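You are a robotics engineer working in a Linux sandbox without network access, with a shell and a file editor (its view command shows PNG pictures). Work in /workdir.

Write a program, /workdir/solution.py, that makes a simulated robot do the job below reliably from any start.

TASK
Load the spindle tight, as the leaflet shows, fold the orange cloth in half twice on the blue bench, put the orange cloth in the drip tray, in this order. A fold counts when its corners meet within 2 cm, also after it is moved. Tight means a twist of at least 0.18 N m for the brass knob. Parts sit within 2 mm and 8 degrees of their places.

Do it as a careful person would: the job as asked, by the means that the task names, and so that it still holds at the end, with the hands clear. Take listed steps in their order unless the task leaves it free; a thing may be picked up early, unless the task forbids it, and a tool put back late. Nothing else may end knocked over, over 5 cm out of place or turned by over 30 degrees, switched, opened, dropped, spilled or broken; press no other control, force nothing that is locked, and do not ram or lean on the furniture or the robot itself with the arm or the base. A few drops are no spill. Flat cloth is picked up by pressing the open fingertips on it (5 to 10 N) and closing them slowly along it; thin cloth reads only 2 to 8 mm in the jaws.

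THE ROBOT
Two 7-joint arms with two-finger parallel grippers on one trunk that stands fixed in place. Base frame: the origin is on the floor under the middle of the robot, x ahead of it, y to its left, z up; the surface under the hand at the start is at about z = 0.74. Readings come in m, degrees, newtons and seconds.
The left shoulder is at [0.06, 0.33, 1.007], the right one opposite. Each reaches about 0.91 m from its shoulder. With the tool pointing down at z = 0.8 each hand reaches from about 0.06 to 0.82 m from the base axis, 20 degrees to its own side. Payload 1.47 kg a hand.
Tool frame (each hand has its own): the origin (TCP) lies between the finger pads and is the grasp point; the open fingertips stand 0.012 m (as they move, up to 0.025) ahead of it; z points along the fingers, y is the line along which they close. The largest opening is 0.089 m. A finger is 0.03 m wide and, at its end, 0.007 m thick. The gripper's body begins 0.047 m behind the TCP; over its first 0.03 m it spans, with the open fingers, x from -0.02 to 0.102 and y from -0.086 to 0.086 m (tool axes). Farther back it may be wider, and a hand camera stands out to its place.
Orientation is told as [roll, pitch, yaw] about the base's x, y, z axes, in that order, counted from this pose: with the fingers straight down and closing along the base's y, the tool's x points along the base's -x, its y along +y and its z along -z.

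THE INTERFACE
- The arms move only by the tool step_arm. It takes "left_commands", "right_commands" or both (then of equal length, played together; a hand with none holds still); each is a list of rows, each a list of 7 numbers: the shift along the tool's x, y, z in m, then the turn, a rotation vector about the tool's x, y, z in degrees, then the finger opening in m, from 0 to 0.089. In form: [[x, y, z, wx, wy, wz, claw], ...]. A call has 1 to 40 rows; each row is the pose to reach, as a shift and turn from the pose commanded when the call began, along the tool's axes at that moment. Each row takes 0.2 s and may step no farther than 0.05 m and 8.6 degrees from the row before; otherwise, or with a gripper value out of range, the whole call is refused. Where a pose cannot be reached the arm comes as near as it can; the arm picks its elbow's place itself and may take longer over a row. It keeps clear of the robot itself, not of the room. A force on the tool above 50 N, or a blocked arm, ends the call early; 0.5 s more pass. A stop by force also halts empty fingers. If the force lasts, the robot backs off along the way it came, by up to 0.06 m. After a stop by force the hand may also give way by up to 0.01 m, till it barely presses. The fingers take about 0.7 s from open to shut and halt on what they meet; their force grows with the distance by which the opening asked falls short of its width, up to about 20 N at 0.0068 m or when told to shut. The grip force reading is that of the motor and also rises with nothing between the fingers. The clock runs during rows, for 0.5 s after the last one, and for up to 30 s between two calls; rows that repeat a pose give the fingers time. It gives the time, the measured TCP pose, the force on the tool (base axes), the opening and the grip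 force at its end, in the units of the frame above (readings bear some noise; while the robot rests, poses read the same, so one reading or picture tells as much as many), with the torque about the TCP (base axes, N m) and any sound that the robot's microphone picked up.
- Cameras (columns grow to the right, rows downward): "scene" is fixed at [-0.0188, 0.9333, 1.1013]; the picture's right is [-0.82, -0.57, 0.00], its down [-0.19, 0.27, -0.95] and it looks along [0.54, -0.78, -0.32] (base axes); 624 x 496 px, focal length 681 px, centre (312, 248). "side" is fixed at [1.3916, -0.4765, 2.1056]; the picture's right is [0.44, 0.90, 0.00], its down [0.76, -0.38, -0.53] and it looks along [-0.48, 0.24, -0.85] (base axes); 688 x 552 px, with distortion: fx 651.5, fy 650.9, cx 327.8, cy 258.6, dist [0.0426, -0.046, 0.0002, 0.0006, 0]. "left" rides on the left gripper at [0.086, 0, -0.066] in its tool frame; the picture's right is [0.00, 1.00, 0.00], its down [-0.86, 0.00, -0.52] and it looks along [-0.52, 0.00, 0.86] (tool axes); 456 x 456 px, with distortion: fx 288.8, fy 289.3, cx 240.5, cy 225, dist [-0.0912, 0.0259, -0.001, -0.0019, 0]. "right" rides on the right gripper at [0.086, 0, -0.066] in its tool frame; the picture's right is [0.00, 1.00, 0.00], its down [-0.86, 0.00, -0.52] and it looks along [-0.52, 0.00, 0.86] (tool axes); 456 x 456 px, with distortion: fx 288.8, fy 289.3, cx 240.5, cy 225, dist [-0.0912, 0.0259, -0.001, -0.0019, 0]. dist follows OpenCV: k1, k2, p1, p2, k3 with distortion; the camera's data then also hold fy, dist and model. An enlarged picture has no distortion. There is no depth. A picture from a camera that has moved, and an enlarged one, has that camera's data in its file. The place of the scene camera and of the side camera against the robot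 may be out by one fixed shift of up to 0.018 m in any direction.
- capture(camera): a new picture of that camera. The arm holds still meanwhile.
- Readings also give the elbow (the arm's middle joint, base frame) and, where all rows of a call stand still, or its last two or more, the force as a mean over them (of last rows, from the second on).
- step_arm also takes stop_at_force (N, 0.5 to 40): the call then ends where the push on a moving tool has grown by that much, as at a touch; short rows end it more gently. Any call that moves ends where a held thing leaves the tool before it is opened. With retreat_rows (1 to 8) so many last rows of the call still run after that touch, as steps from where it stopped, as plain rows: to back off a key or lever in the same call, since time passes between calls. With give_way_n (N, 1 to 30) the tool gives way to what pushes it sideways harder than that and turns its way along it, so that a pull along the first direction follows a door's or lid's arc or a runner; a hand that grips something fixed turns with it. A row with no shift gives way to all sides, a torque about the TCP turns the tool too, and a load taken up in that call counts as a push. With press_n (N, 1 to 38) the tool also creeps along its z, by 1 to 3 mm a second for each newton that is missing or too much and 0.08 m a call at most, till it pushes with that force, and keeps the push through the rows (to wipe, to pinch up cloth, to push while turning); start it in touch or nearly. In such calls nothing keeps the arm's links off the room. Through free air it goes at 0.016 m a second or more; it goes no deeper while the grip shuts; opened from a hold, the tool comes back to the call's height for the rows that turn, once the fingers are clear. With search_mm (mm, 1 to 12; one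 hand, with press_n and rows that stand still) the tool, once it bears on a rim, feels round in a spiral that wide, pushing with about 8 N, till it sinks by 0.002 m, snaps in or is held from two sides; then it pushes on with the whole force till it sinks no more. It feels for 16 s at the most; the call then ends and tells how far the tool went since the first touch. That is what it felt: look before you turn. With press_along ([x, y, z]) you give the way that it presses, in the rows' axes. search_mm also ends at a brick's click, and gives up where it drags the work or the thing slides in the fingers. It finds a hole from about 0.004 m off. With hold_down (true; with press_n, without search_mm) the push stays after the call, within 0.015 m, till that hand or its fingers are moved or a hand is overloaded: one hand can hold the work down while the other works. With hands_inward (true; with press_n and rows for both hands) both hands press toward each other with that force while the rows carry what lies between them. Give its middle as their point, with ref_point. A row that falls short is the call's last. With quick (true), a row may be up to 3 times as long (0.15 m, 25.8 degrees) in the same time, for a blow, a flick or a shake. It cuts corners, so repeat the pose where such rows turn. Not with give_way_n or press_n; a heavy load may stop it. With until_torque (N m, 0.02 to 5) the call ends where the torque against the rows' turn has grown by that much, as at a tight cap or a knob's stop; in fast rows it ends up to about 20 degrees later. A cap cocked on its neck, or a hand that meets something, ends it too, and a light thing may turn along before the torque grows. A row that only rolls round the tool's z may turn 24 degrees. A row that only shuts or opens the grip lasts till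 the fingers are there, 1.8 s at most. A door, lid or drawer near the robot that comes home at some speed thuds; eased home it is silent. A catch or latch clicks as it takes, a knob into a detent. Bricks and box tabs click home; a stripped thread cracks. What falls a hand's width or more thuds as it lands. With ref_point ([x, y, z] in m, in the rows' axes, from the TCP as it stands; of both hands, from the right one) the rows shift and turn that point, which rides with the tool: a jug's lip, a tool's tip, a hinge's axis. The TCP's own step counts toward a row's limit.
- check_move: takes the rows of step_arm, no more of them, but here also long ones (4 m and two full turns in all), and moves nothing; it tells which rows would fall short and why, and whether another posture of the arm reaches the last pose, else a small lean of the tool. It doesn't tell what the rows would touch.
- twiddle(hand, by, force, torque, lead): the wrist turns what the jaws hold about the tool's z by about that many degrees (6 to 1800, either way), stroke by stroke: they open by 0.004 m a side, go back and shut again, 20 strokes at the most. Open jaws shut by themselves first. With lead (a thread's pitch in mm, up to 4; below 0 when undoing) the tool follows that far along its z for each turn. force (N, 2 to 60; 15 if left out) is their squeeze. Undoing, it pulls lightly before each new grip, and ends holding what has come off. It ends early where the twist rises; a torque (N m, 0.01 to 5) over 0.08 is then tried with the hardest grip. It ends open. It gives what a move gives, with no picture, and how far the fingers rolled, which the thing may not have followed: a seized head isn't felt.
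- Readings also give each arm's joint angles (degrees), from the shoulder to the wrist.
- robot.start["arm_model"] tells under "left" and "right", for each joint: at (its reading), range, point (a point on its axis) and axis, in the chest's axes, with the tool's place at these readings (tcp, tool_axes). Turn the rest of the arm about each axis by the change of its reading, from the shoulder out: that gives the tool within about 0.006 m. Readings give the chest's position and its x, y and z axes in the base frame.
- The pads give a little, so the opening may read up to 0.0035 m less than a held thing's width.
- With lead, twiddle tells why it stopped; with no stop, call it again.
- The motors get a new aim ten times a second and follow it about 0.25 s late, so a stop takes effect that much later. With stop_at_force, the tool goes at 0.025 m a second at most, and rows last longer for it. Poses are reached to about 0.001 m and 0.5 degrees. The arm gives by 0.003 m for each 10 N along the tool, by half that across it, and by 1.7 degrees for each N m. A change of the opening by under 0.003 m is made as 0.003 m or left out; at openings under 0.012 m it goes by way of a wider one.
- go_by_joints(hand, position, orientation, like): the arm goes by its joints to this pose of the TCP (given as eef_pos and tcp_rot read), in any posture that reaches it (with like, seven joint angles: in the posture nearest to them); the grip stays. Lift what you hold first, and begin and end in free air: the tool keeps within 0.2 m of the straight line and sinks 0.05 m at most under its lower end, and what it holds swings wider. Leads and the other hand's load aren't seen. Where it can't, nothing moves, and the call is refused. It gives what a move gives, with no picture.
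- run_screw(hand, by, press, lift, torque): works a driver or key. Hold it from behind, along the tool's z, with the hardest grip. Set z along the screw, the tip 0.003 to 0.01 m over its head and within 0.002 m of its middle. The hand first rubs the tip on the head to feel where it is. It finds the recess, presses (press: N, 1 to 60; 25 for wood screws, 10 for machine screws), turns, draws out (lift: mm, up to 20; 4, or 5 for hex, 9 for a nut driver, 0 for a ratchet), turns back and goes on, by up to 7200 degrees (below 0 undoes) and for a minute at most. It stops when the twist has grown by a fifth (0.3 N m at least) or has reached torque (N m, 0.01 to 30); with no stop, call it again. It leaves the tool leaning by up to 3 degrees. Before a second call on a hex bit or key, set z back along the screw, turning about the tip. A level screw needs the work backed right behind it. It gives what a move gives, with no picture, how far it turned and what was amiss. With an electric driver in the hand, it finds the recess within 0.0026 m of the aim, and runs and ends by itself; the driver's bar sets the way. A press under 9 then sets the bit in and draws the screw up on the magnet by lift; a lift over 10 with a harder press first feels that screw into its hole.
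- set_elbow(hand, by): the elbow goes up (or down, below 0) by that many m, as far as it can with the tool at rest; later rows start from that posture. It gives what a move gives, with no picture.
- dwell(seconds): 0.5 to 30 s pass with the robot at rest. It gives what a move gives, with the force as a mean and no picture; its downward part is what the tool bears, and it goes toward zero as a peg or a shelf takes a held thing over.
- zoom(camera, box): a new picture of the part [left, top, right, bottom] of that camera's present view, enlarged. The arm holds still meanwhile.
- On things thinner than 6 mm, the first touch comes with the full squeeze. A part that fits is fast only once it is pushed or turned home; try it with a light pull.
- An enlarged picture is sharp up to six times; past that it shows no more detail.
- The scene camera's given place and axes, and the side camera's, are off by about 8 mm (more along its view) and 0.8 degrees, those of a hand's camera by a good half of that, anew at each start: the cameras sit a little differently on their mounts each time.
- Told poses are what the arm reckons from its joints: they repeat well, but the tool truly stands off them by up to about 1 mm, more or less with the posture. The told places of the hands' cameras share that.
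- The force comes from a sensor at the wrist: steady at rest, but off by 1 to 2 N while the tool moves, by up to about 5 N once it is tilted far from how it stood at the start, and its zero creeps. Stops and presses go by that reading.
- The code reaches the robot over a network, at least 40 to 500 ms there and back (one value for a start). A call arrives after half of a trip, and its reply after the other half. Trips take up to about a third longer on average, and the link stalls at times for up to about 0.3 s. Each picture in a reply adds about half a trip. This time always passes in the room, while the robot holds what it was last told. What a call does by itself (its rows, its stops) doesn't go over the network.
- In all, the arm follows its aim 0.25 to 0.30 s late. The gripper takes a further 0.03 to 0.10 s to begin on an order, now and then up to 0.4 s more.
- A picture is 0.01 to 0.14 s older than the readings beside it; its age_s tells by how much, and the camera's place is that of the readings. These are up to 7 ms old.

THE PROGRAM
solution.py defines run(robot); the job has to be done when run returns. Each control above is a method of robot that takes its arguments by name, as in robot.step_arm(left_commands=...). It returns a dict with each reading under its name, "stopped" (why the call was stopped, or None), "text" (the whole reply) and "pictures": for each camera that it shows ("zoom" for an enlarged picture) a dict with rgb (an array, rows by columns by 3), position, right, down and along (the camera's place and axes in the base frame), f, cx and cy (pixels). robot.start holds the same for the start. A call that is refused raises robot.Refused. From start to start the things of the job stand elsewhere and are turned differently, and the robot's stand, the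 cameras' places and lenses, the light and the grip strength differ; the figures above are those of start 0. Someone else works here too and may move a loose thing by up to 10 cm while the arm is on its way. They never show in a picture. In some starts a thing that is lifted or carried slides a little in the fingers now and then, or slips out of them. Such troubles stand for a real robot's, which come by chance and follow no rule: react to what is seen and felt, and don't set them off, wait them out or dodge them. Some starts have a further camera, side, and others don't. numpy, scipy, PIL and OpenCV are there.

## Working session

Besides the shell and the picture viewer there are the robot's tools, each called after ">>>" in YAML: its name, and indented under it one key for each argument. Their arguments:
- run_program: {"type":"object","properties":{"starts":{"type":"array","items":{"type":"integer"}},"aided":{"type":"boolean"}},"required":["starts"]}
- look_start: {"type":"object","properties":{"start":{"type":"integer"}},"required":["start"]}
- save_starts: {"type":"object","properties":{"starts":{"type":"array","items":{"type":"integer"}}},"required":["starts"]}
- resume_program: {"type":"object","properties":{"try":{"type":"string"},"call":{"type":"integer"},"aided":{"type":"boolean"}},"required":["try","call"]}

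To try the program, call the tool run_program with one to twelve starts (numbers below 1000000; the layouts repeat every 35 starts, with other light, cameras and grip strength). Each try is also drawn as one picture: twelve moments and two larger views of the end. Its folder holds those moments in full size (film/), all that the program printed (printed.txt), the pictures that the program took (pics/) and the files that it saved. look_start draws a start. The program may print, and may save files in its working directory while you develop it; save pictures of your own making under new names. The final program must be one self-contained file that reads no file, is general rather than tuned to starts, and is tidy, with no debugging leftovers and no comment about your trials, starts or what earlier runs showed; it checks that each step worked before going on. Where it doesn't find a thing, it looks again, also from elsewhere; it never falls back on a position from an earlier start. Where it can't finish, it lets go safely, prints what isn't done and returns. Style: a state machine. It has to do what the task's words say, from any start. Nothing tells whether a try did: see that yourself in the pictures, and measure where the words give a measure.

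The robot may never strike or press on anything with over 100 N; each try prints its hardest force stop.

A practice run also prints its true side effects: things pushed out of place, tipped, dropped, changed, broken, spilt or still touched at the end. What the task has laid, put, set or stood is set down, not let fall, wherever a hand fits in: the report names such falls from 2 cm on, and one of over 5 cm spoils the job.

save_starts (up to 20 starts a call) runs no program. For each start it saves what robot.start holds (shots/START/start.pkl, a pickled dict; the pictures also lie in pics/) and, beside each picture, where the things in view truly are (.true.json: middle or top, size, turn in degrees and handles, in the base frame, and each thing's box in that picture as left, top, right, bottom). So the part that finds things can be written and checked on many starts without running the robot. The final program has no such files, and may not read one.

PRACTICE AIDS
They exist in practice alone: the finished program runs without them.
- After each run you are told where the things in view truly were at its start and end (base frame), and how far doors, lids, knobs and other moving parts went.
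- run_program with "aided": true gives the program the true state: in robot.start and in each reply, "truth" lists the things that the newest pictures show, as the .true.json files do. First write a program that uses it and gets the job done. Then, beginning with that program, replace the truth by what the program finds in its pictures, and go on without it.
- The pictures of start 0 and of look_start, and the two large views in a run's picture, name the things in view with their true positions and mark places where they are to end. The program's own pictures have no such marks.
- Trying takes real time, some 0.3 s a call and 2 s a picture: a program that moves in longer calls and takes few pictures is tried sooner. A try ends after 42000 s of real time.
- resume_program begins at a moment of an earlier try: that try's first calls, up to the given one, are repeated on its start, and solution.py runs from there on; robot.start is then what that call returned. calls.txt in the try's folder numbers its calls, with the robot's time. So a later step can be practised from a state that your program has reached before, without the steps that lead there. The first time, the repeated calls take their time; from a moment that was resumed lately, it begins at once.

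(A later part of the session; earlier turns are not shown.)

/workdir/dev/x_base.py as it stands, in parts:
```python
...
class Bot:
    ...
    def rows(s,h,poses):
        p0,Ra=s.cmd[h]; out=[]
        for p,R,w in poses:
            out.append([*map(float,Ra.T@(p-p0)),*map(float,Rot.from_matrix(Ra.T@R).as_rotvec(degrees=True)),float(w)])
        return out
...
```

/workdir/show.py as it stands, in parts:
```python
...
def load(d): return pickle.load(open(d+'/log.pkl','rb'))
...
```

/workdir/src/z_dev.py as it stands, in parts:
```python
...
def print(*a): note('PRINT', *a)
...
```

```bash
cd /workdir && cat src/b_view.py src/c_vision.py
```

```text
# ---------------------------------------------------------------------------------------------
# Pictures
# ---------------------------------------------------------------------------------------------

class View:
    """A picture with its camera; `fix` is the mount's error (shift, turn) in the camera's axes."""

    def __init__(self, picture, fix):
        self.picture = picture
        told = np.array([picture['right'], picture['down'], picture['along']], float).T
        self.centre = picture['position'] + told @ fix[:3]
        self.axes = told @ Rotation.from_rotvec(fix[3:]).as_matrix()
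        self.focal = np.array([picture['f'], picture.get('fy', picture['f'])])
        self.middle = np.array([picture['cx'], picture['cy']])
        self.bend = np.array(picture.get('dist', np.zeros(5)), float)

    def pixels(self, points):
        local = (points - self.centre) @ self.axes
        x, y = np.moveaxis(np.clip(local[..., :2] / np.maximum(local[..., 2:], 1e-6), -3, 3), -1, 0)
        k1, k2, p1, p2, k3 = self.bend
        r2 = x * x + y * y
        radial = 1 + r2 * (k1 + r2 * (k2 + r2 * k3))
        bent = np.stack([x * radial + 2 * p1 * x * y + p2 * (r2 + 2 * x * x),
                         y * radial + 2 * p2 * x * y + p1 * (r2 + 2 * y * y)], -1)
        return (bent * self.focal + self.middle).astype(np.float32)

    def sample(self, image, points, outside=0.0):
        """The image's values at a two-dimensional array of points."""
        return cv2.remap(image, self.pixels(points), None, cv2.INTER_LINEAR, borderValue=outside)

    def sight_line(self, point):
        return point + np.linspace(0, 1, 100)[:, None] * (self.centre - point)

    @cached_property
    def shade(self):
        return np.log(cv2.GaussianBlur(self.picture['rgb'].astype(np.float32), (0, 0), 0.7) + 8)

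    @cached_property
    def tints(self):
        """Blueness, greenness and lightness, each counted from the bench's."""
        red, green, blue = np.moveaxis(self.shade, -1, 0)
        tints = np.dstack([blue - red, green - red, (red + green + blue) / 3])
        lit = tints[tints[..., 2] >= min(np.log(45), np.median(tints[..., 2]))]
        bench = np.median(lit[lit[:, 0] > np.percentile(lit[:, 0], 90) - 0.12], axis=0)
        return np.moveaxis(tints - np.maximum(bench, np.float32([0.17, 0.1, 0])), -1, 0)

    @cached_property
    def bluish(self):
        """Whatever has the bench's hue, however dark."""
        blue, green, _ = self.tints
        return np.clip((blue + 0.22) / 0.12, 0, 1) * (green < 0.15 + blue / 2)

    @cached_property
    def bench(self):
        return self.bluish * (self.tints[2] > -0.7)

    @cached_property
    def cloth(self):
        blue, green, light = self.tints
        size = int(self.focal[0] * 0.006 / (self.centre[2] - BENCH)) * 2 + 1
        orange = ((blue < -0.7) & (green < -0.42) & (light > -1.0)).astype(np.float32)
        return cv2.morphologyEx(orange, cv2.MORPH_OPEN, np.ones((size, size), np.uint8))

    @cached_property
    def brass(self):
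        blue, green, _ = self.tints
        return ((blue < -0.55) & (green > -0.42)).astype(np.float32)

    @cached_property
    def clutter(self):
        """Whatever is neither bench nor cloth."""
        return 1 - np.maximum(self.bench, cv2.dilate(self.cloth, np.ones((3, 3), np.uint8)))


class Eyes:
    """The hand cameras."""

    def __init__(self, arms):
        self.arms = arms
        self.fix = {hand: np.zeros(6) for hand in (LEFT, RIGHT)}

    def look(self, hand):
        return View(self.arms.call('capture', camera=hand)['pictures'][hand], self.fix[hand])

    def close_up(self, hand, point, size):
        """An enlarged picture of what lies within `size` of the point."""
        lens, axes = self.arms.robot.start['pictures'][hand], self.arms.axes(hand)
        sin, cos = np.sin(np.radians(CAMERA_TILT)), np.cos(np.radians(CAMERA_TILT))
        local = np.array([[0, 1, 0], [-cos, 0, -sin], [-sin, 0, cos]]) @ (
            axes.T @ (point - self.arms.point(hand)) - CAMERA_PLACE)
        middle = local[:2] / local[2] * lens['f'] + [lens['cx'], lens['cy']]
        half = min(lens['f'] * size / local[2], 220)
        middle = np.clip(middle, half, np.array(lens['rgb'].shape[1::-1]) - half)
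        box = [int(round(value)) for value in (*(middle - half), *(middle + half))]
        return View(self.arms.call('zoom', camera=hand, box=box)['pictures']['zoom'], self.fix[hand])

    def calibrate(self, hand, sightings):
        """Fits the mount's error to (view, point) sightings of one point; returns that point."""
        def misfit(guess):
            terms = [guess[:3] / 0.008, guess[3:6] / 0.008]
            for view, point in sightings:
                fixed = View(view.picture, guess[:6])
                ray = fixed.axes @ view.axes.T @ (point - view.centre)
                seen = fixed.centre + ray * (point[2] - fixed.centre[2]) / ray[2]
                terms.append((seen[:2] - guess[6:]) / 0.0004)
            return np.concatenate(terms)

        fit = least_squares(misfit, np.r_[self.fix[hand], sightings[-1][1][:2]], x_scale=0.001)
        note('calibration misfit', np.abs(fit.fun).max())
        if np.abs(fit.fun).max() > 4:
            raise Trouble('the sightings do not agree')
        self.fix[hand] = fit.x[:6]
        return at(fit.x[6:], BENCH)


# ---------------------------------------------------------------------------------------------
# Finding round things
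# ---------------------------------------------------------------------------------------------

def grid(middle, half, step, yaw=0.0):
    """A level square of points; its first index runs along the heading `yaw`."""
    ticks = np.arange(-round(half / step), round(half / step) + 1) * step
    return middle + ticks[:, None, None] * direction(yaw) + ticks[:, None] * direction(yaw + 90)


def band(inner, outer):
    """Weights that average over a ring of so many cells, and each cell's bearing from its middle."""
    ticks = np.arange(-int(outer + 1), int(outer + 1) + 1)
    cells = np.add.outer(ticks, 1j * ticks)
    weights = np.clip(np.minimum(np.abs(cells) - inner, outer - np.abs(cells)) + 0.5, 0, 1)
    return weights / weights.sum(), np.angle(cells)


def peak(score):
    return np.unravel_index(score.argmax(), score.shape)


def footprints(view, kind, points, step):
    """How well a standing thing of this kind at each point would fill its outline, and no more."""
    solid = np.minimum(*(view.sample(view.clutter, points + UP * share * kind.height, 0.5)
                         for share in (0.4, 1.0)))
    radius, gap = kind.radius / step, 0.001 / step
    whole, rim, round_it = (cv2.filter2D(solid, -1, band(inner, outer)[0]) for inner, outer in (
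        (-1, radius - gap), (radius - 4 * gap, radius - gap), (radius + 1.5 * gap, radius + 4.5 * gap)))
    return np.minimum(whole, rim) - round_it


def trace_ring(view, centre, radius, reach=0.001):
    """The points of the sharpest edge near a level circle."""
    rays = np.array([direction(angle) for angle in range(0, 360, 5)])
    offsets = np.linspace(-reach, reach, 33)
    colours = np.exp(view.sample(view.shade, centre + rays[:, None] * (radius + offsets)[:, None]))
    steep = np.linalg.norm(np.gradient(colours, axis=1), axis=2)
    best = steep.max(1)
    weights = np.maximum(steep - 0.6 * best[:, None], 1e-9)
    edge = centre + rays * (radius + weights @ offsets / weights.sum(1))[:, None]
    return edge[best >= 0.3 * np.median(best)]


def find_rings(view, radii, centre, reach):
    """The middle of level concentric edges within `reach` of `centre`, and how clear they are."""
    step = 0.0003 + 0.005 * radii[-1]
    points = grid(centre, radii[-1] + reach + 4 * step, step)
    along, across = np.gradient(cv2.GaussianBlur(view.sample(view.shade, points), (0, 0), 1), axis=(0, 1))
    edges = ((along + 1j * across) ** 2).mean(-1)       # squared, so either polarity counts
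    edges /= np.abs(edges) + 0.02 ** 2
    score = 0
    for radius in radii:
        weights, bearing = band(radius / step - 1, radius / step + 1)
        score += (cv2.filter2D(edges.real, -1, weights * np.cos(2 * bearing))
                  + cv2.filter2D(edges.imag, -1, weights * np.sin(2 * bearing))) / len(radii)
    score[np.linalg.norm(points - centre, axis=2) > reach] = 0
    centre = points[peak(score)]
    edge = [trace_ring(view, centre, radius)[:, :2] for radius in radii]
    fit = least_squares(lambda x: np.concatenate([np.hypot(*(ring - x[:2]).T) - radius * x[2]
                                                  for ring, radius in zip(edge, radii)]),
                        [*centre[:2], 1.0], loss='soft_l1', f_scale=1e-4, x_scale=[1e-3, 1e-3, 0.1])
    return at(fit.x, centre[2]), score.max()


def find_standing(view, kind, guess, reach=0.012):
    """The thing of this kind that stands on one of its ends near `guess`, or None."""
    def is_brass(centre):
        return view.sample(view.brass, grid(centre, 0.008, 0.0005)).mean() > 0.2

    top = at(guess, BENCH + kind.height)
    if kind is KNOB:
        neck, score = find_rings(view, (SPACER.rings[0], KNOB_NECK_RADIUS), top, reach + 0.005)
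        if score > SPACER.clarity:
            return Thing(kind, neck, -UP) if is_brass(neck) else None
    centre, score = find_rings(view, kind.rings, top, reach)
    if score > kind.clarity and (kind in (DISC, KNOB) or not is_brass(centre)):
        return Thing(kind, centre)
    return None


def silhouette(view, thing, points, step):
    """The cells of the grid `points` that a lying thing hides."""
    kind, turn = thing.kind, np.linspace(0, 2 * np.pi, 32)[:, None]
    side = unit(np.cross(UP, thing.axis))
    rim = np.cos(turn) * side + np.sin(turn) * np.cross(thing.axis, side)
    neck = KNOB_NECK_HEIGHT if kind is KNOB else 0.0
    mask = np.zeros(points.shape[:2], np.uint8)
    for radius, ends in ((kind.radius, (neck, kind.height)), (KNOB_NECK_RADIUS, (0.0, neck))):
        rays = np.vstack([thing.centre + thing.axis * (end - kind.height / 2) + radius * rim
                          for end in ends]) - view.centre
        cast = view.centre + rays * (points[0, 0, 2] - view.centre[2]) / rays[:, 2:]
        cells = np.round((cast - points[0, 0])[:, 1::-1] / step * 16).astype(np.int32)
        cv2.fillConvexPoly(mask, cv2.convexHull(cells), 1, shift=4)
    return mask


def find_lying(view, kinds, guess, reach=0.012, axis=None):
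    """The thing of one of these kinds that lies near `guess`, roughly along `axis` if given, or None."""
    step, fits = 0.0004, []
    for kind in kinds:
        if axis is None:
            ways = product(range(0, 360 if kind is KNOB else 180, 5), {0.0, KNOB_SLOPE * (kind is KNOB)})
        else:
            ways = product(heading(axis) + np.arange(-15, 16, 5), [KNOB_SLOPE * (axis[2] > 0)])
        middle, half = at(guess, BENCH + kind.radius), 1.7 * kind.radius + 0.004
        points = grid(middle, half, step)
        solid = view.sample(view.clutter if kind in STATORS else np.minimum(view.clutter, 1 - view.bluish),
                            grid(middle, half + reach, step), 0.5)
        for yaw, slope in ways:
            way = unit(direction(yaw) + UP * slope)
            mask = silhouette(view, Thing(kind, guess, way), points, step)
            inner = mask - cv2.erode(mask, None, iterations=4)
            outer = cv2.dilate(mask, None, iterations=4) - mask
            weights = (mask / mask.sum() + inner / inner.sum()) / 2 - outer / outer.sum()
            score = cv2.matchTemplate(solid, weights.astype(np.float32), cv2.TM_CCORR)
            shift = (np.array(peak(score)) - (len(score) - 1) / 2) * step
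            fits.append((score.max(), Thing(kind, guess + at(shift, 0), way)))
    score, thing = max(fits, key=lambda fit: fit[0])
    return thing if score > (0.6 if axis is None else 0.5) else None


def identify(view, guess):
    """The thing that a close-up shows near `guess`, or None."""
    points, fits = grid(guess, 0.055, 0.0006), []
    for kind in KINDS:
        score = footprints(view, kind, points, 0.0006)
        score[np.linalg.norm(points - guess, axis=2) > 0.012] = 0
        fits.append((score.max(), kind, points[peak(score)]))
    for score, kind, place in sorted(fits, key=lambda fit: -fit[0]):
        thing = find_standing(view, kind, place, 0.005) if score > 0.35 else None
        if thing:
            return thing
    return find_lying(view, set(STACK), guess)


def way_from_cloth(view, thing):
    """The level way out from cloth that lies beside a thing or over it, or None."""
    reach = thing.kind.radius + 0.018
    points = grid(thing.centre, reach, 0.002)
    offsets = (thing.centre - points)[view.sample(view.cloth, points) > 0.5]
    offsets = offsets[np.linalg.norm(offsets, axis=1) < reach]
    return direction(heading(offsets.mean(0))) if len(offsets) > 10 else None


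def find_spots(view, middle, half):
    """The places within `half` of `middle` where something round seems to be, the clearest first."""
    points, spots = grid(middle, half, 0.002), []
    scores = np.array([footprints(view, kind, points, 0.002) for kind in KINDS])
    while scores.max() > 0.48:
        which, *cell = peak(scores)
        spots.append(points[tuple(cell)])
        for score, kind in zip(scores, KINDS):
            score[np.linalg.norm(points - spots[-1], axis=2) < KINDS[which].radius + 0.8 * kind.radius] = 0
    return spots


# ---------------------------------------------------------------------------------------------
# Finding the leaflet, the cloth and the tray
# ---------------------------------------------------------------------------------------------

class Leaflet(NamedTuple):
    """The middle of the leaflet's front edge on the bench, and the level way that it leans."""
    place: np.ndarray
    yaw: float

    def distance(self, points):
        side, depth, height = np.array([direction(self.yaw + 90), direction(self.yaw), UP]) @ (
            points - self.place).T
        lean = np.radians(LEAFLET_LEAN)
        return np.max([height * np.sin(lean) - depth * np.cos(lean), depth - LEAFLET_DEPTH,
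                       np.abs(side) - LEAFLET_WIDTH / 2, height - LEAFLET_HEIGHT], axis=0).min()


def best_turned(score_of, middle, half, step, yaws):
    """The score, place and yaw of the highest peak of `score_of` over turned grids."""
    fits = []
    for yaw in yaws:
        points = grid(middle, half, step, yaw)
        score = score_of(points)
        fits.append((score.max(), points[peak(score)], yaw))
    return max(fits, key=lambda fit: fit[0])


def find_leaflet(view, middle):
    """Looks for a long straight edge with the bench before it and white paper behind it."""
    paper, step = view.clutter * (view.tints[2] > -0.1), 0.003

    def score_of(points):
        edge = np.roll(view.sample(paper, points), -1, 0) * np.roll(view.sample(view.bench, points), 1, 0)
        return cv2.blur(edge, (round(LEAFLET_WIDTH / step), 1), borderType=cv2.BORDER_CONSTANT)

    score, place, yaw = best_turned(score_of, middle, 0.36, step, np.arange(-40.0, 41.0))
    return Leaflet(place, yaw) if score > 0.35 else None


def find_tray(view, middle):
    """Looks for a square of the tray's size with bench all round it; returns its middle and yaw."""
    step = 0.003
    inner, gap, outer = (2 * round((TRAY_SIDE + more) / step / 2) + 1 for more in (-0.004, 0.008, 0.04))

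    def score_of(points):
        bench = view.sample(view.bench, points)
        round_it = (cv2.boxFilter(bench, -1, (outer, outer), normalize=False)
                    - cv2.boxFilter(bench, -1, (gap, gap), normalize=False)) / (outer ** 2 - gap ** 2)
        return cv2.blur(view.sample(1 - view.bench, points), (inner, inner)) ** 3 * round_it

    score, place, yaw = best_turned(score_of, at(middle, BENCH + TRAY_HEIGHT), 0.33, step,
                                    np.arange(-45.0, 45.0, 1.5))
    return (at(place, BENCH), yaw) if score > 0.65 else None


class Cloth(NamedTuple):
    """The rectangle that the cloth covers; `yaw` is the heading of its length, roughly ahead."""
    middle: np.ndarray
    yaw: float
    length: float
    width: float

    @property
    def ahead(self):
        return direction(self.yaw)

    @property
    def left(self):
        return direction(self.yaw + 90)

    def measures(self, length, width, slack=0.03):
        """Whether it covers these shares of its side."""
        excess = np.array([self.length - length * CLOTH_SIDE, self.width - width * CLOTH_SIDE])
        return -0.02 < excess.min() and excess.max() < slack


def find_cloth(view, middle, thickness=0.002):
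    """The cloth within sight, or None."""
    step = 0.0015
    points = grid(at(middle, BENCH + thickness), 0.42, step)
    mask = (view.sample(view.cloth, points) > 0.5).astype(np.uint8)
    outlines = cv2.findContours(mask, cv2.RETR_EXTERNAL, cv2.CHAIN_APPROX_NONE)[0]
    outline = max(outlines, key=cv2.contourArea, default=None)
    if outline is None or cv2.contourArea(outline) * step ** 2 < 0.004:
        return None
    edge = points[outline[:, 0, 1], outline[:, 0, 0]]
    yaw = (45 - cv2.minAreaRect(outline)[2]) % 90 - 45
    axes = np.array([direction(yaw), direction(yaw + 90), UP])
    low, high = np.percentile(edge @ axes.T, [8, 92], axis=0)
    return Cloth(at((low + high) / 2 @ axes, BENCH), yaw, *(high - low + step)[:2])


def cloth_across(view, point, yaw):
    """The middle and the length of the cloth along the line through a point."""
    step = 0.001
    points = grid(at(point, BENCH + 0.002), 0.18, step, yaw)[:, 170:191]
    cover = view.sample(view.cloth, points)
    return at(np.tensordot(cover, points) / max(cover.sum(), 1.0), BENCH), cover.mean(1).sum() * step


def cloth_has_moved(before, now, margin, arch):
    """Whether the cloth's edges differ by over `margin` between two views; it may stand `arch` high."""
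    step = 0.003
    points = grid(at(now.centre, BENCH + 0.002), 0.21, step)
    block = np.ones((2 * round(margin / step) + 1,) * 2, np.uint8)
    changed = sum((cv2.erode(before.sample(was, points), block)
                   * now.sample(has, points) * now.sample(has, points + UP * arch)).sum()
                  for was, has in ((before.bench, now.cloth), (before.cloth, now.bench)))
    note('changed cm2', changed * step ** 2 * 1e4) if changed > 10 else None
    return changed * step ** 2 > 0.001
```

```bash
cd /workdir && cat src/z_dev.py; for f in s_cloth s_v s_inset s_res4 s_res7 s_res8; do echo "--- $f"; cat src/$f.py; done; cat bld fin lf ls1 mkv.py ed.py; sed -n 80,150p src/d_job.py
```

```text
import pickle, traceback, builtins
np.set_printoptions(precision=4, suppress=True, linewidth=200)
LOG = open('dbg.txt', 'w'); TRACE = open('trace.txt', 'w'); PICS = []; STATE = {}
NAMES = {'dipping spindle': DISC, 'white spacer': SPACER, 'large stator': LARGE, 'medium stator': MEDIUM, 'small stator': SMALL, 'brass knob': KNOB}
def note(*a): builtins.print(*[round(float(x), 4) if isinstance(x, (float, np.floating)) else x for x in a], file=LOG, flush=True)
def print(*a): note('PRINT', *a)
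def mm(x): return np.round(np.asarray(x, float) * 1000, 1).tolist()
def tag(view, name, **k):
    view.picture['log'].update(tag=name, **k); T = view.picture.get('truth') or []
    if name == 'cloth' and k['cloth']:
        c = Cloth(*k['cloth']); s = f'cloth {np.round(c.middle[:2], 3)} yaw {c.yaw:.0f} size {mm([c.length, c.width])}'
        for t in T:
            if t['name'] == 'orange cloth':
                C = (np.array(t['own_corners']) - c.middle) @ np.array([c.ahead, c.left]).T; D = np.linalg.norm(np.array(t['own_corners'])[:, None] - np.array(t['own_corners']), axis=2)
                s += f' own {np.round(C * 1000).astype(int).tolist()} near {np.sort(D, 1)[:, 1].max() * 1000:.0f} far {D.max() * 1000:.0f}'
        note(s)
    if k.get('tray'):
        for t in T:
            if t['name'] == 'drip tray' and 'centre' in t: note('tray', np.round(k['tray'][0][:2], 3), k['tray'][1], 'err', mm((k['tray'][0] - t['centre'])[:2]), round((k['tray'][1] - t['yaw'] + 45) % 90 - 45))
class Spy:
    def __init__(s, robot): s.r = robot; s.start = robot.start; s.Refused = robot.Refused; s.n = 0; s.last = robot.start
    def __getattr__(s, name):
        def call(**k):
            try: r = getattr(s.r, name)(**k)
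            except s.Refused as e: note('REFUSED', name, str(e)[:300]); raise
            s.n += 1
            if 'left_eef_pos' in r:
                s.last = r
                for h in ('left', 'right'):
                    if h + '_commands' in k or k.get('hand') == h: builtins.print(s.n, r['time_s'], name, h[0], len(k.get(h + '_commands', [])), {a: b for a, b in k.items() if a in ('press_n', 'stop_at_force', 'search_mm')} or '', r[h + '_eef_pos'], r[h + '_tcp_rot'], r[h + '_wrist_force'], r[h + '_gripper_width'], r[h + '_grip_force'], [round(x) for x in r[h + '_joint angles']], (r['stopped'] or '')[:40], file=TRACE, flush=True)
            if r.get('stopped') and 'as much as was asked' not in r['stopped'] and name != 'twiddle': note('  !', s.n, r['stopped'][:120])
            if name == 'twiddle': note('  twiddle', k['by'], k['torque'], r.get('fingers rolled'), (r['stopped'] or '')[-28:], round(r['left_joint angles'][6]))
            for x in r['text'].split('\n'):
                if x.startswith('sound') or 'heard' in x or 'microphone' in x: note('  sound', s.n, x[:100])
            if 'search_mm' in k: note('  search', s.n, [x for x in r['text'].split('\n') if not x.startswith(('left_', 'right_', 'time_s', 'chest')) and 'joints allow' not in x])
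            if name in ('capture', 'zoom'):
                p = r['pictures'][k['camera'] if name == 'capture' else 'zoom']; p['truth'] = r.get('truth')
                e = dict(n=s.n, cam=k['camera'], kind_of=name, box=k.get('box'), state=STATE.get('state'), fix=STATE['job'].eyes.fix[k['camera']].copy() if k['camera'] in (LEFT, RIGHT) else None, pic={a: b for a, b in p.items() if a not in ('rgb', 'truth')}, png=cv2.imencode('.png', p['rgb'])[1], truth=r.get('truth'),
                         read={a: b for a, b in s.last.items() if a.startswith(('left', 'right'))}); PICS.append(e); p['log'] = e
            return r
        return call
def nearest(T, kind, place): return min((t for t in T or [] if NAMES.get(t['name']) is kind), key=lambda t: np.linalg.norm((t['centre'] - place)[:2]), default=None)
def traced(f):
    def g(self):
        STATE['state'] = f.__name__; note(f'[{self.arms.robot.n}]', f.__name__, self.arms.reply['time_s']); r = f(self)
        if f.__name__ == 'calibrate': x = self.eyes.fix[LEFT]; note('fix', mm(x[:3]), np.round(np.degrees(x[3:]), 2))
        if f.__name__ == 'survey':
            T = [t for v in self.views for t in v.picture['truth'] or []]; E = [(th, nearest(T, th.kind, th.place)) for th in self.loose + [self.spindle]]
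            note('seen', len(self.views), 'views', len(self.loose), 'missing', [k.name for k in self.missing()], 'maxerr', max([round(1000 * np.linalg.norm((th.place - t['centre'])[:2])) for th, t in E if t] + [0]), [(th.kind.name, np.round(th.place[:2], 3), np.round(th.axis, 2), t and t['tilt']) for th, t in E if not th.stands or t and 10 < t['tilt'] < 170] or '')
        return r
    g.__name__ = f.__name__; return g
for _n in ('wake recover give_up survey calibrate fetch put_down feel_stack thread hold_base start_knob screw_down inspect_cloth fold_once fold_again stow inspect_tray spread').split():
    if hasattr(Job, _n): setattr(Job, _n, traced(getattr(Job, _n)))
_spot, _identify, _slide = Job.spot, identify, Job.slide_down_shaft
def spot(self, thing, reach=0.012):
    guess = thing.place.copy(); n = len(PICS)
    try: return _spot(self, thing, reach)
    finally:
        e = PICS[-1]; e.update(tag='locate', kind=thing.kind.name, guess=guess, found=thing.place.copy(), axis=thing.axis); t = nearest(e['truth'], thing.kind, guess)
        if t and self.calibrated:
            err = (thing.place - t['centre'])[:2]; STATE.setdefault('errs', []).append(np.linalg.norm(err))
            if np.linalg.norm(err) > 0.002: note('  spot err', e['n'], thing.kind.name, mm(err))
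        if self.held and e['truth']:
            t = min((t for t in e['truth'] if NAMES.get(t['name']) is self.held.kind and t['centre'][2] > 0.85), key=lambda t: np.linalg.norm(t['centre'] - self.foot()), default=None)
            if t:
                err = np.array(t['centre']) - UP * self.held.kind.height / 2 - self.foot()
                if np.linalg.norm(err) > 0.0025 or t['tilt'] > 2: note('  held err', mm(err), t['tilt'])
Job.spot = spot
def identify(view, guess):
    r = _identify(view, guess); view.picture['log'].update(tag='identify', guess=guess, kind=r and r.kind.name); return r
def slide(self):
    _slide(self); STATE.setdefault('seats', []).append(self.foot()[2] - self.stack_top)
Job.slide_down_shaft = slide
def run(robot):
    spy = Spy(robot); job = STATE['job'] = Job(spy)
    try: (START(job) if 'START' in globals() else job.run())
    except Exception:
        note('\n'.join(x for x in traceback.format_exc().split('\n') if x.strip(' ~^'))[-400:])
    note('seats', mm(STATE.get('seats', [])), 'spot errs', mm(np.percentile(STATE.get('errs', [0]), [50, 100])), 'time', job.arms.reply['time_s'], 'pics', len(PICS))
    pickle.dump(PICS, open('log.pkl', 'wb'))
--- s_cloth
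def START(job):
    state = job.wake
    for _ in range(12):
        if state in (job.fetch, job.feel_stack): break
        try: state = state()
        except Trouble as t: note('early', t); state = job.recover
    job.tight = True; job.loaded = 7; job.loose = []; job.wake = job.inspect_cloth; job.run()
--- s_v
TABLE_ = {(0.4007, 0.2312, 1.0718, 0.3789, -0.099, 1.0863): 'li=21,ri=21', (0.4019, 0.2293, 1.0858, 0.3784, -0.1016, 1.0689): 'li=21', (0.395, 0.2402, 1.077, 0.4539, -0.0888, 0.985): 'off=-3', (0.4435, 0.2976, 0.9892, 0.3899, -0.0357, 1.0844): 'off=3', (0.4799, 0.3439, 1.0012, 0.4618, -0.0257, 0.9953): 'off=-6', (0.5832, 0.3208, 1.0083, 0.4259, -0.1799, 1.0234): 'off=6', (0.3914, 0.247, 1.0917, 0.4354, -0.1561, 1.0299): 'li=21,ri=21,air=12', (0.3863, 0.2551, 1.0633, 0.4398, -0.1441, 1.0187): 'li=21,ri=21,w=50', (0.4174, 0.1986, 1.0761, 0.4232, -0.1871, 1.0667): 'li=21,ri=21,pull=0', (0.5414, 0.306, 0.9891, 0.4308, -0.1684, 1.0632): 'li=21,ri=21', (0.4208, 0.1919, 1.028, 0.4462, -0.1226, 1.0085): 'li=19,ri=19', (0.4262, 0.1805, 1.011, 0.4385, -0.1486, 0.9965): 'li=14,ri=14,off=-3'}
def variant_(job):
    s = job.arms.robot.start; k = np.r_[s['left_eef_pos'], s['right_eef_pos']]
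    return TABLE_[min(TABLE_, key=lambda t: np.abs(k - t).max())]
--- s_inset
def corners_(job):
    for cam in ('scene', 'right', 'left'):
        T = [t for t in job.arms.call('capture', camera=cam)['truth'] if t['name'] == 'orange cloth']
        if T: return np.array(T[0]['own_corners'])
def START(job):
    arms = job.arms; job.wake(); job.tight = True; job.loaded = 7; G = globals(); name = variant_(job)
    V = dict(li=11, ri=11, off=0, w=40, air=0, pull=3, press=7, cure='regrip'); V.update(eval(f'dict({name})'))
    C = np.array([t for t in arms.robot.start['truth'] if t['name'] == 'orange cloth'][0]['own_corners'])
    yaw = (heading(C[2] + C[3] - C[0] - C[1]) + 45) % 90 - 45; ahead, left = direction(yaw), direction(yaw + 90)
    ins = {LEFT: V['li'] / 1000, RIGHT: V['ri'] / 1000}; r = lambda x: round(1000 * x)
    G['cloth_has_moved'] = lambda *a: False; job.eyes.look = lambda h: None; job.views = [None]
    grips = {}
    for hand, side in SIDE.items():
        m = (C[0] + C[3]) / 2 if side > 0 else (C[1] + C[2]) / 2
        grips[hand] = arms.wound(hand, Pose.tips(at(m, BENCH) - left * side * ins[hand] + ahead * V['off'] / 1000, yaw + 90 * side, 0.0, V['w'] / 1000))
    if V['air']:
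        rub = job.rub
        def rub2(goals, press):
            rub({h: g.opened(V['air'] / 1000) for h, g in goals.items()}, press)
            arms.play({h: [arms.aim[h].moved(UP * 0.005)] for h in goals}, hold=2)
            arms.play({h: [arms.aim[h].opened(0.0)] for h in goals}, hold=2)
        job.rub = rub2
    job.pinch(grips, V['press'], [(-1, 0.02)] * 2); W = mm([arms.width(h) for h in SIDE])
    def pics(name):
        for h in SIDE: tag(View(arms.call('capture', camera=h)['pictures'][h], job.eyes.fix[h]), name)
    pics('low')
    way, crease = -ahead, np.clip(C.mean(0)[0] - 0.41, 0.03, 0.13)
    grips = {hand: pose.moved(way * crease + left * SIDE[hand] * V['pull'] / 1000) for hand, pose in grips.items()}
    job.drape(grips, way, [(-crease, 0.153)], step=0.02)
    job.drape(grips, way, [(-0.178, 0.155)], step=0.02, hold=2)
    hem = lambda: [r(z - BENCH) for z in corners_(job)[[0, 3, 1, 2], 2]]
    H = [hem()]; pics('hang')
    if max(H[0]) > 27:
        job.drape(grips, way, [(0.0, 0.155)], step=0.02, hold=2)
        job.drape(grips, way, [(-0.02, 0.132), (-0.074, 0.117), (-0.134, 0.057), (-0.178, 0.005)], step=0.012)
        job.drape(grips, way, [(-0.178, 0.155)], step=0.02, hold=3); H.append(hem())
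        if max(H[-1]) > 27:
            job.drape(grips, way, [(0.0, 0.155)], step=0.02, hold=2)
            job.drape(grips, way, [(-0.02, 0.132), (-0.074, 0.117), (-0.134, 0.057), (-0.178, 0.005)], step=0.012)
            job.drape(grips, way, [(-0.178, 0.005)], width=0.008, hold=2); job.drape(grips, way, [(-0.178, 0.005)], hold=3)
            job.drape(grips, way, [(-0.178, 0.155)], step=0.02, hold=3); H.append(hem()); pics('hang2')
    job.drape(grips, way, [(-0.158, 0.132), (-0.104, 0.117), (-0.044, 0.057), (0.0, 0.005)], step=0.012)
    job.drape(grips, way, [(0.01, 0.005), (0.03, 0.008)], width=0.02, ramp=3)
    arms.sweep({hand: [job.above(arms.aim[hand].opened(0.03))] for hand in grips})
    L = corners_(job)
    note('I', name, '| w', W, 'hem', H, 'laid', [(r((L[lo] - L[up]) @ ahead), r((L[lo] - L[up]) @ left)) for lo, up in ((0, 3), (1, 2))])
--- s_res4
def START(job):
    arms = job.arms
    arms.robot.start['pictures'] = dict(arms.robot.capture(camera=LEFT)['pictures'], **arms.robot.capture(camera=RIGHT)['pictures'])
    job.tight = job.calibrated = True; job.loaded = 7; job.folds = 1
    job.eyes.fix[LEFT] = np.array([0.0026, -0.0015, 0.0097, *np.radians([0.02, 0.12, -0.01])]); job.spindle = Thing(DISC, [0.47, 0.162])
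    job.cloth = Cloth(np.array([0.453, -0.092, BENCH]), 5.0, 0.15, 0.3)
    globals()['CLOTH_SETBACKS'] = 1
    job.wake = job.inspect_cloth; job.run()
--- s_res7
def corners_(job):
    for cam in ('scene', 'right', 'left'):
        T = [t for t in job.arms.call('capture', camera=cam)['truth'] if t['name'] == 'orange cloth']
        if T: return np.array(T[0]['own_corners'])
def START(job):
    arms = job.arms; r = lambda x: round(1000 * x)
    yaw = (arms.reply['left_tcp_rot'][2] + arms.reply['right_tcp_rot'][2]) / 2; ahead, left = direction(yaw), direction(yaw + 90); way = -ahead
    for h in SIDE: arms.aim[h] = arms.aim[h].opened(0.0)
    note([(arms.point(h), arms.width(h), arms.reply[h + '_tcp_rot']) for h in SIDE])
    def pics(name):
        for h in SIDE: tag(View(arms.call('capture', camera=h)['pictures'][h], job.eyes.fix[h]), name)
    crease = np.clip((arms.point(LEFT) + arms.point(RIGHT))[0] / 2 - 0.41, 0.03, 0.13)
    grips = {h: Pose.tips(at(arms.point(h), BENCH), arms.aim[h].yaw, 0.0, 0.04).moved(way * crease + left * SIDE[h] * 0.003) for h in SIDE}
    pics('low')
    job.drape(grips, way, [(-crease, 0.04)], step=0.02, hold=1); pics('mid')
    job.drape(grips, way, [(-crease, 0.153)], step=0.02)
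    job.drape(grips, way, [(-0.178, 0.155)], step=0.02, hold=2)
    H = [r(z - BENCH) for z in corners_(job)[[0, 3, 1, 2], 2]]; pics('hang')
    job.drape(grips, way, [(-0.158, 0.132), (-0.104, 0.117), (-0.044, 0.057), (0.0, 0.005)], step=0.012)
    job.drape(grips, way, [(0.01, 0.005), (0.03, 0.008)], width=0.02, ramp=3)
    arms.sweep({hand: [job.above(arms.aim[hand].opened(0.03))] for hand in grips})
    L = corners_(job)
    note('hem', H, 'laid', [(r((L[lo] - L[up]) @ ahead), r((L[lo] - L[up]) @ left)) for lo, up in ((0, 3), (1, 2))])
--- s_res8
def corners_(job):
    for cam in ('scene', 'right', 'left'):
        T = [t for t in job.arms.call('capture', camera=cam)['truth'] if t['name'] == 'orange cloth']
        if T: return np.array(T[0]['own_corners'])
def START(job):
    arms = job.arms; r = lambda x: round(1000 * x)
    note([(arms.point(h), arms.width(h), arms.reply[h + '_grip_force'], arms.reply[h + '_tcp_rot']) for h in SIDE])
    near = max(SIDE, key=lambda h: arms.aim[h].lean); yaw = arms.aim[near].yaw; ahead, left = direction(yaw), direction(yaw + 90); way = -left
    for h in SIDE: arms.aim[h] = arms.aim[h].opened(0.0)
    def pics(name):
        for h in SIDE: tag(View(arms.call('capture', camera=h)['pictures'][h], job.eyes.fix[h]), name)
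        C = corners_(job) - arms.point([h for h in SIDE if h != near][0]); note(name, mm(C @ ahead), mm(C @ left), mm(C[:, 2]), mm([arms.width(h) for h in SIDE]))
    grips = {h: arms.aim[h].moved(-UP * 0.016) for h in SIDE}
    pics('low')
    job.drape(grips, way, [(0.0, 0.02)], step=0.02, hold=3); pics('mid')
    job.drape(grips, way, [(0.0, 0.157)], step=0.02)
    job.drape(grips, way, [(-0.14, 0.157)], step=0.02, hold=3); pics('hang')
    job.drape(grips, way, [(-0.12, 0.132), (-0.066, 0.117), (-0.006, 0.057), (0.035, 0.012)], step=0.012)
    job.drape(grips, way, [(0.035, 0.012)], width=0.022, hold=1)
    job.drape(grips, way, [(0.065, 0.022), (0.065, 0.13)], width=0.022, step=0.015, hold=1); pics('end')
#!/bin/bash
# bld file...: joins src files into solution.py
cd /workdir; f=""; for a in "$@"; do f="$f src/$a.py"; done; cat $f > solution.py; python3 -m py_compile solution.py
#!/bin/bash
# fin: the final solution.py, without the logging lines
cd /workdir; cat src/a_core.py src/b_view.py src/c_vision.py src/d_job.py | grep -v '^ *\(note\|tag\)(' > solution.py
python3 -m py_compile solution.py && grep -n 'note(\|tag(' solution.py; md5sum solution.py; wc -l solution.py
#!/bin/bash
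# lf RUN...: second fold and stow
for r in "$@"; do for d in /workdir/runs/${r}_*; do echo "${d##*/} $(awk '/fold_again/{f=1} f&&/^pinch/{printf "%s ",$0} f&&/^cloth/{sub(/.*own/,"");if($NF<200)printf "%s ",$0} f&&/PRINT/&&!/loaded tight and|all the layers/{printf "%s ",substr($0,7,50)} /rror/{print}' $d/dbg.txt | sed 's/pinch //g; s/0\.00/./g; s/near [0-9]* //g; s/, /,/g; s/\],\[/ /g; s/\[\[/(/g; s/\]\]/)/g')"; done; done
#!/bin/bash
# ls1 RUN: troubles only
for d in /workdir/runs/$1_*; do echo "${d##*start}: $(grep 'PRINT\|REFUSED\|rror\|held err' $d/dbg.txt | grep -v 'all the layers' | sed 's/PRINT //; s/The spindle is loaded.*/OK/; s/stopped in row [0-9]* (left hand): the held thing left the tool.*/slip/; s/; the commanded.*//; s/is not where it was/moved/' | cut -c1-90 | tr '\n' ';')"; done
"""mkv.py 'start:variant' ... -> src/s_v.py: a table from a start's first reading to the variant that it tries"""
import sys, pickle
T = {}
for a in sys.argv[1:]:
    s, v = a.split(':', 1); d = pickle.load(open(f'shots/{s}/start.pkl', 'rb'))
    T[tuple(d['left_eef_pos']) + tuple(d['right_eef_pos'])] = v
open('src/s_v.py', 'w').write(f'TABLE_ = {T!r}\n' + '''def variant_(job):
    s = job.arms.robot.start; k = np.r_[s['left_eef_pos'], s['right_eef_pos']]
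    return TABLE_[min(TABLE_, key=lambda t: np.abs(k - t).max())]
''')
print(len(T), 'of', len(sys.argv) - 1)
A,B,C,D,Z=('/workdir/src/%s.py'%n for n in ('a_core','b_view','c_vision','d_job','z_dev'))
def sub(f,a,b):
    s=open(f).read(); assert s.count(a)==1,(f,s.count(a),a); open(f,'w').write(s.replace(a,b))
def between(f,a,b,new):
    s=open(f).read(); i=s.index(a); j=s.index(b,i) if b else len(s); open(f,'w').write(s[:i]+new+s[j:])
    # ----- moving about -----

    @property
    def stack_top(self):
        return BENCH + DISC.height + sum(kind.height for kind in STACK[:self.loaded])

    @property
    def headroom(self):
        """The height at which the fingertips travel; a part is carried no higher than it has to be."""
        return TRAVEL - 0.012 if self.held else TRAVEL + 0.012 * (self.loaded == len(STACK))

    def stack_distance(self, points):
        posts, top = [(0.005, SHAFT_TIP)], BENCH
        for kind in (DISC, *STACK[:self.loaded]):
            top += kind.height
            posts.append((kind.radius, top))
        apart = np.hypot(*(points - self.spindle.place)[:, :2].T)
        return min(np.maximum(apart - radius, points[:, 2] - top).min() for radius, top in posts)

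    def clearance(self, pose, but=None):
        """The least distance between the hand and the things round it."""
        points = pose.outline()
        posts = [(thing.place, thing.kind.radius + 0.004 * (not thing.stands), BENCH + thing.height)
                 for thing in self.loose if thing is not but]
        posts += [(shoulder, 0.07, 1.1) for shoulder in self.arms.shoulder.values()]
        gaps = [np.maximum(np.hypot(*(points - place)[:, :2].T) - radius, points[:, 2] - top).min()
                for place, radius, top in posts]
        if self.spindle and self.spindle is not but:
            gaps.append(self.stack_distance(points))
        return min(gaps + ([self.leaflet.distance(points)] if self.leaflet else []))

    def within_reach(self, hand, pose):
        return self.arms.reaches(hand, pose) and self.arms.reaches(hand, self.above(pose))

    def has_room(self, pose, but=None, margin=0.004):
        return self.within_reach(LEFT, pose) and self.clearance(pose, but) > margin

    def choose(self, poses, but=None, room=0.02):
        """The left hand's pose with the most room; after a setback, one from another side if it can."""
        def merit(pose):
            return (min(self.clearance(pose, but), room) - 2e-4 * abs(pose.lean)
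                    - 1e-5 * abs(pose.yaw - liked) - 0.03 * np.linalg.norm(pose.point - aim.point))

        aim = self.arms.aim[LEFT]
        liked = self.arms.wound(LEFT, aim._replace(yaw=aim.yaw + 100 * self.setbacks)).yaw
        best = max((self.arms.wound(LEFT, pose) for pose in poses if self.within_reach(LEFT, pose)),
                   key=merit, default=None)
        if best is None or self.clearance(best, but) < 0:
            raise Trouble('there is no room for the hand')
        return best

    @staticmethod
    def above(pose, height=TRAVEL):
        tips = pose.point + pose.axes[:, 2] * finger_reach(pose.width)
        return pose.moved(UP * max(0.0, height - tips[2]))

    def travel(self, hand, goal):
        """Lifts the hand clear of everything and takes it over its goal."""
        arms = self.arms
        arms.take_reading(hand)
        start, end = (self.above(pose, self.headroom) for pose in (arms.aim[hand], arms.wound(hand, goal)))
        way = [arms.drawn_in(hand, start.toward(end, share)).opened(end.width)
               for share in (0.2, 0.4, 0.6, 0.8)]
        arms.go(hand, start, *way, end, step=CARRYING_STEP if self.held and hand == LEFT else 0.04)

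    def carry_low(self, goal):
        """Takes the left hand over its goal by the lowest way that is clear."""
        def room(way):
            start, end = way
            return min(0.012, *(self.clearance(start.toward(end, share)) for share in np.linspace(0, 1, 16)))
```

```bash
cd /workdir && ls runs | tail -60 | tr '\n' ' '; cat > /tmp/mh.py <<'E'
import sys, pickle, glob, cv2, numpy as np
tags = sys.argv[1].split(','); rows = []
for pat in sys.argv[2:]:
    for d in sorted(glob.glob(f'/workdir/runs/{pat}')):
        try: L = pickle.load(open(d + '/log.pkl', 'rb'))
        except Exception as e: print(d, e); continue
        ims = []
        for e in L:
            if e.get('tag') in tags:
                im = cv2.imdecode(e['png'], 1)[..., ::-1].copy(); im = cv2.resize(im, (300, 300))
                cv2.putText(im, f"{d.split('/')[-1]} {e['cam'][0]} {e['tag']}", (3, 14), 0, 0.45, (0, 255, 0), 1); ims.append(im)
        if ims: rows.append(ims)
n = max(map(len, rows))
cv2.imwrite('/workdir/v.png', np.vstack([np.hstack(r + [r[0] * 0] * (n - len(r))) for r in rows]))
E
python3 /tmp/mh.py low,hang 097_* 098_* 095_start1 096_start17
```

```text
083_start138 083_start316 083_start334 083_start7 083_start77 083_start93 083_start97 084_start105 084_start114 084_start138 084_start316 085_start114 086_start114 087_start114 088_start352 088_start355 088_start358 088_start361 088_start364 088_start367 088_start370 088_start373 088_start376 088_start379 088_start382 088_start413 089_start370 089_start413 090_start413 091_start413 092_start413 093_start413 094_start413 095_start1 095_start105 095_start114 095_start138 095_start316 095_start334 095_start370 095_start413 095_start52 095_start61 095_start7 095_start83 096_start0 096_start1 096_start17 096_start19 096_start20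 096_start28 096_start32 096_start33 096_start35 096_start36 096_start7 096_start9 097_start413 098_start370 099_start370 
```

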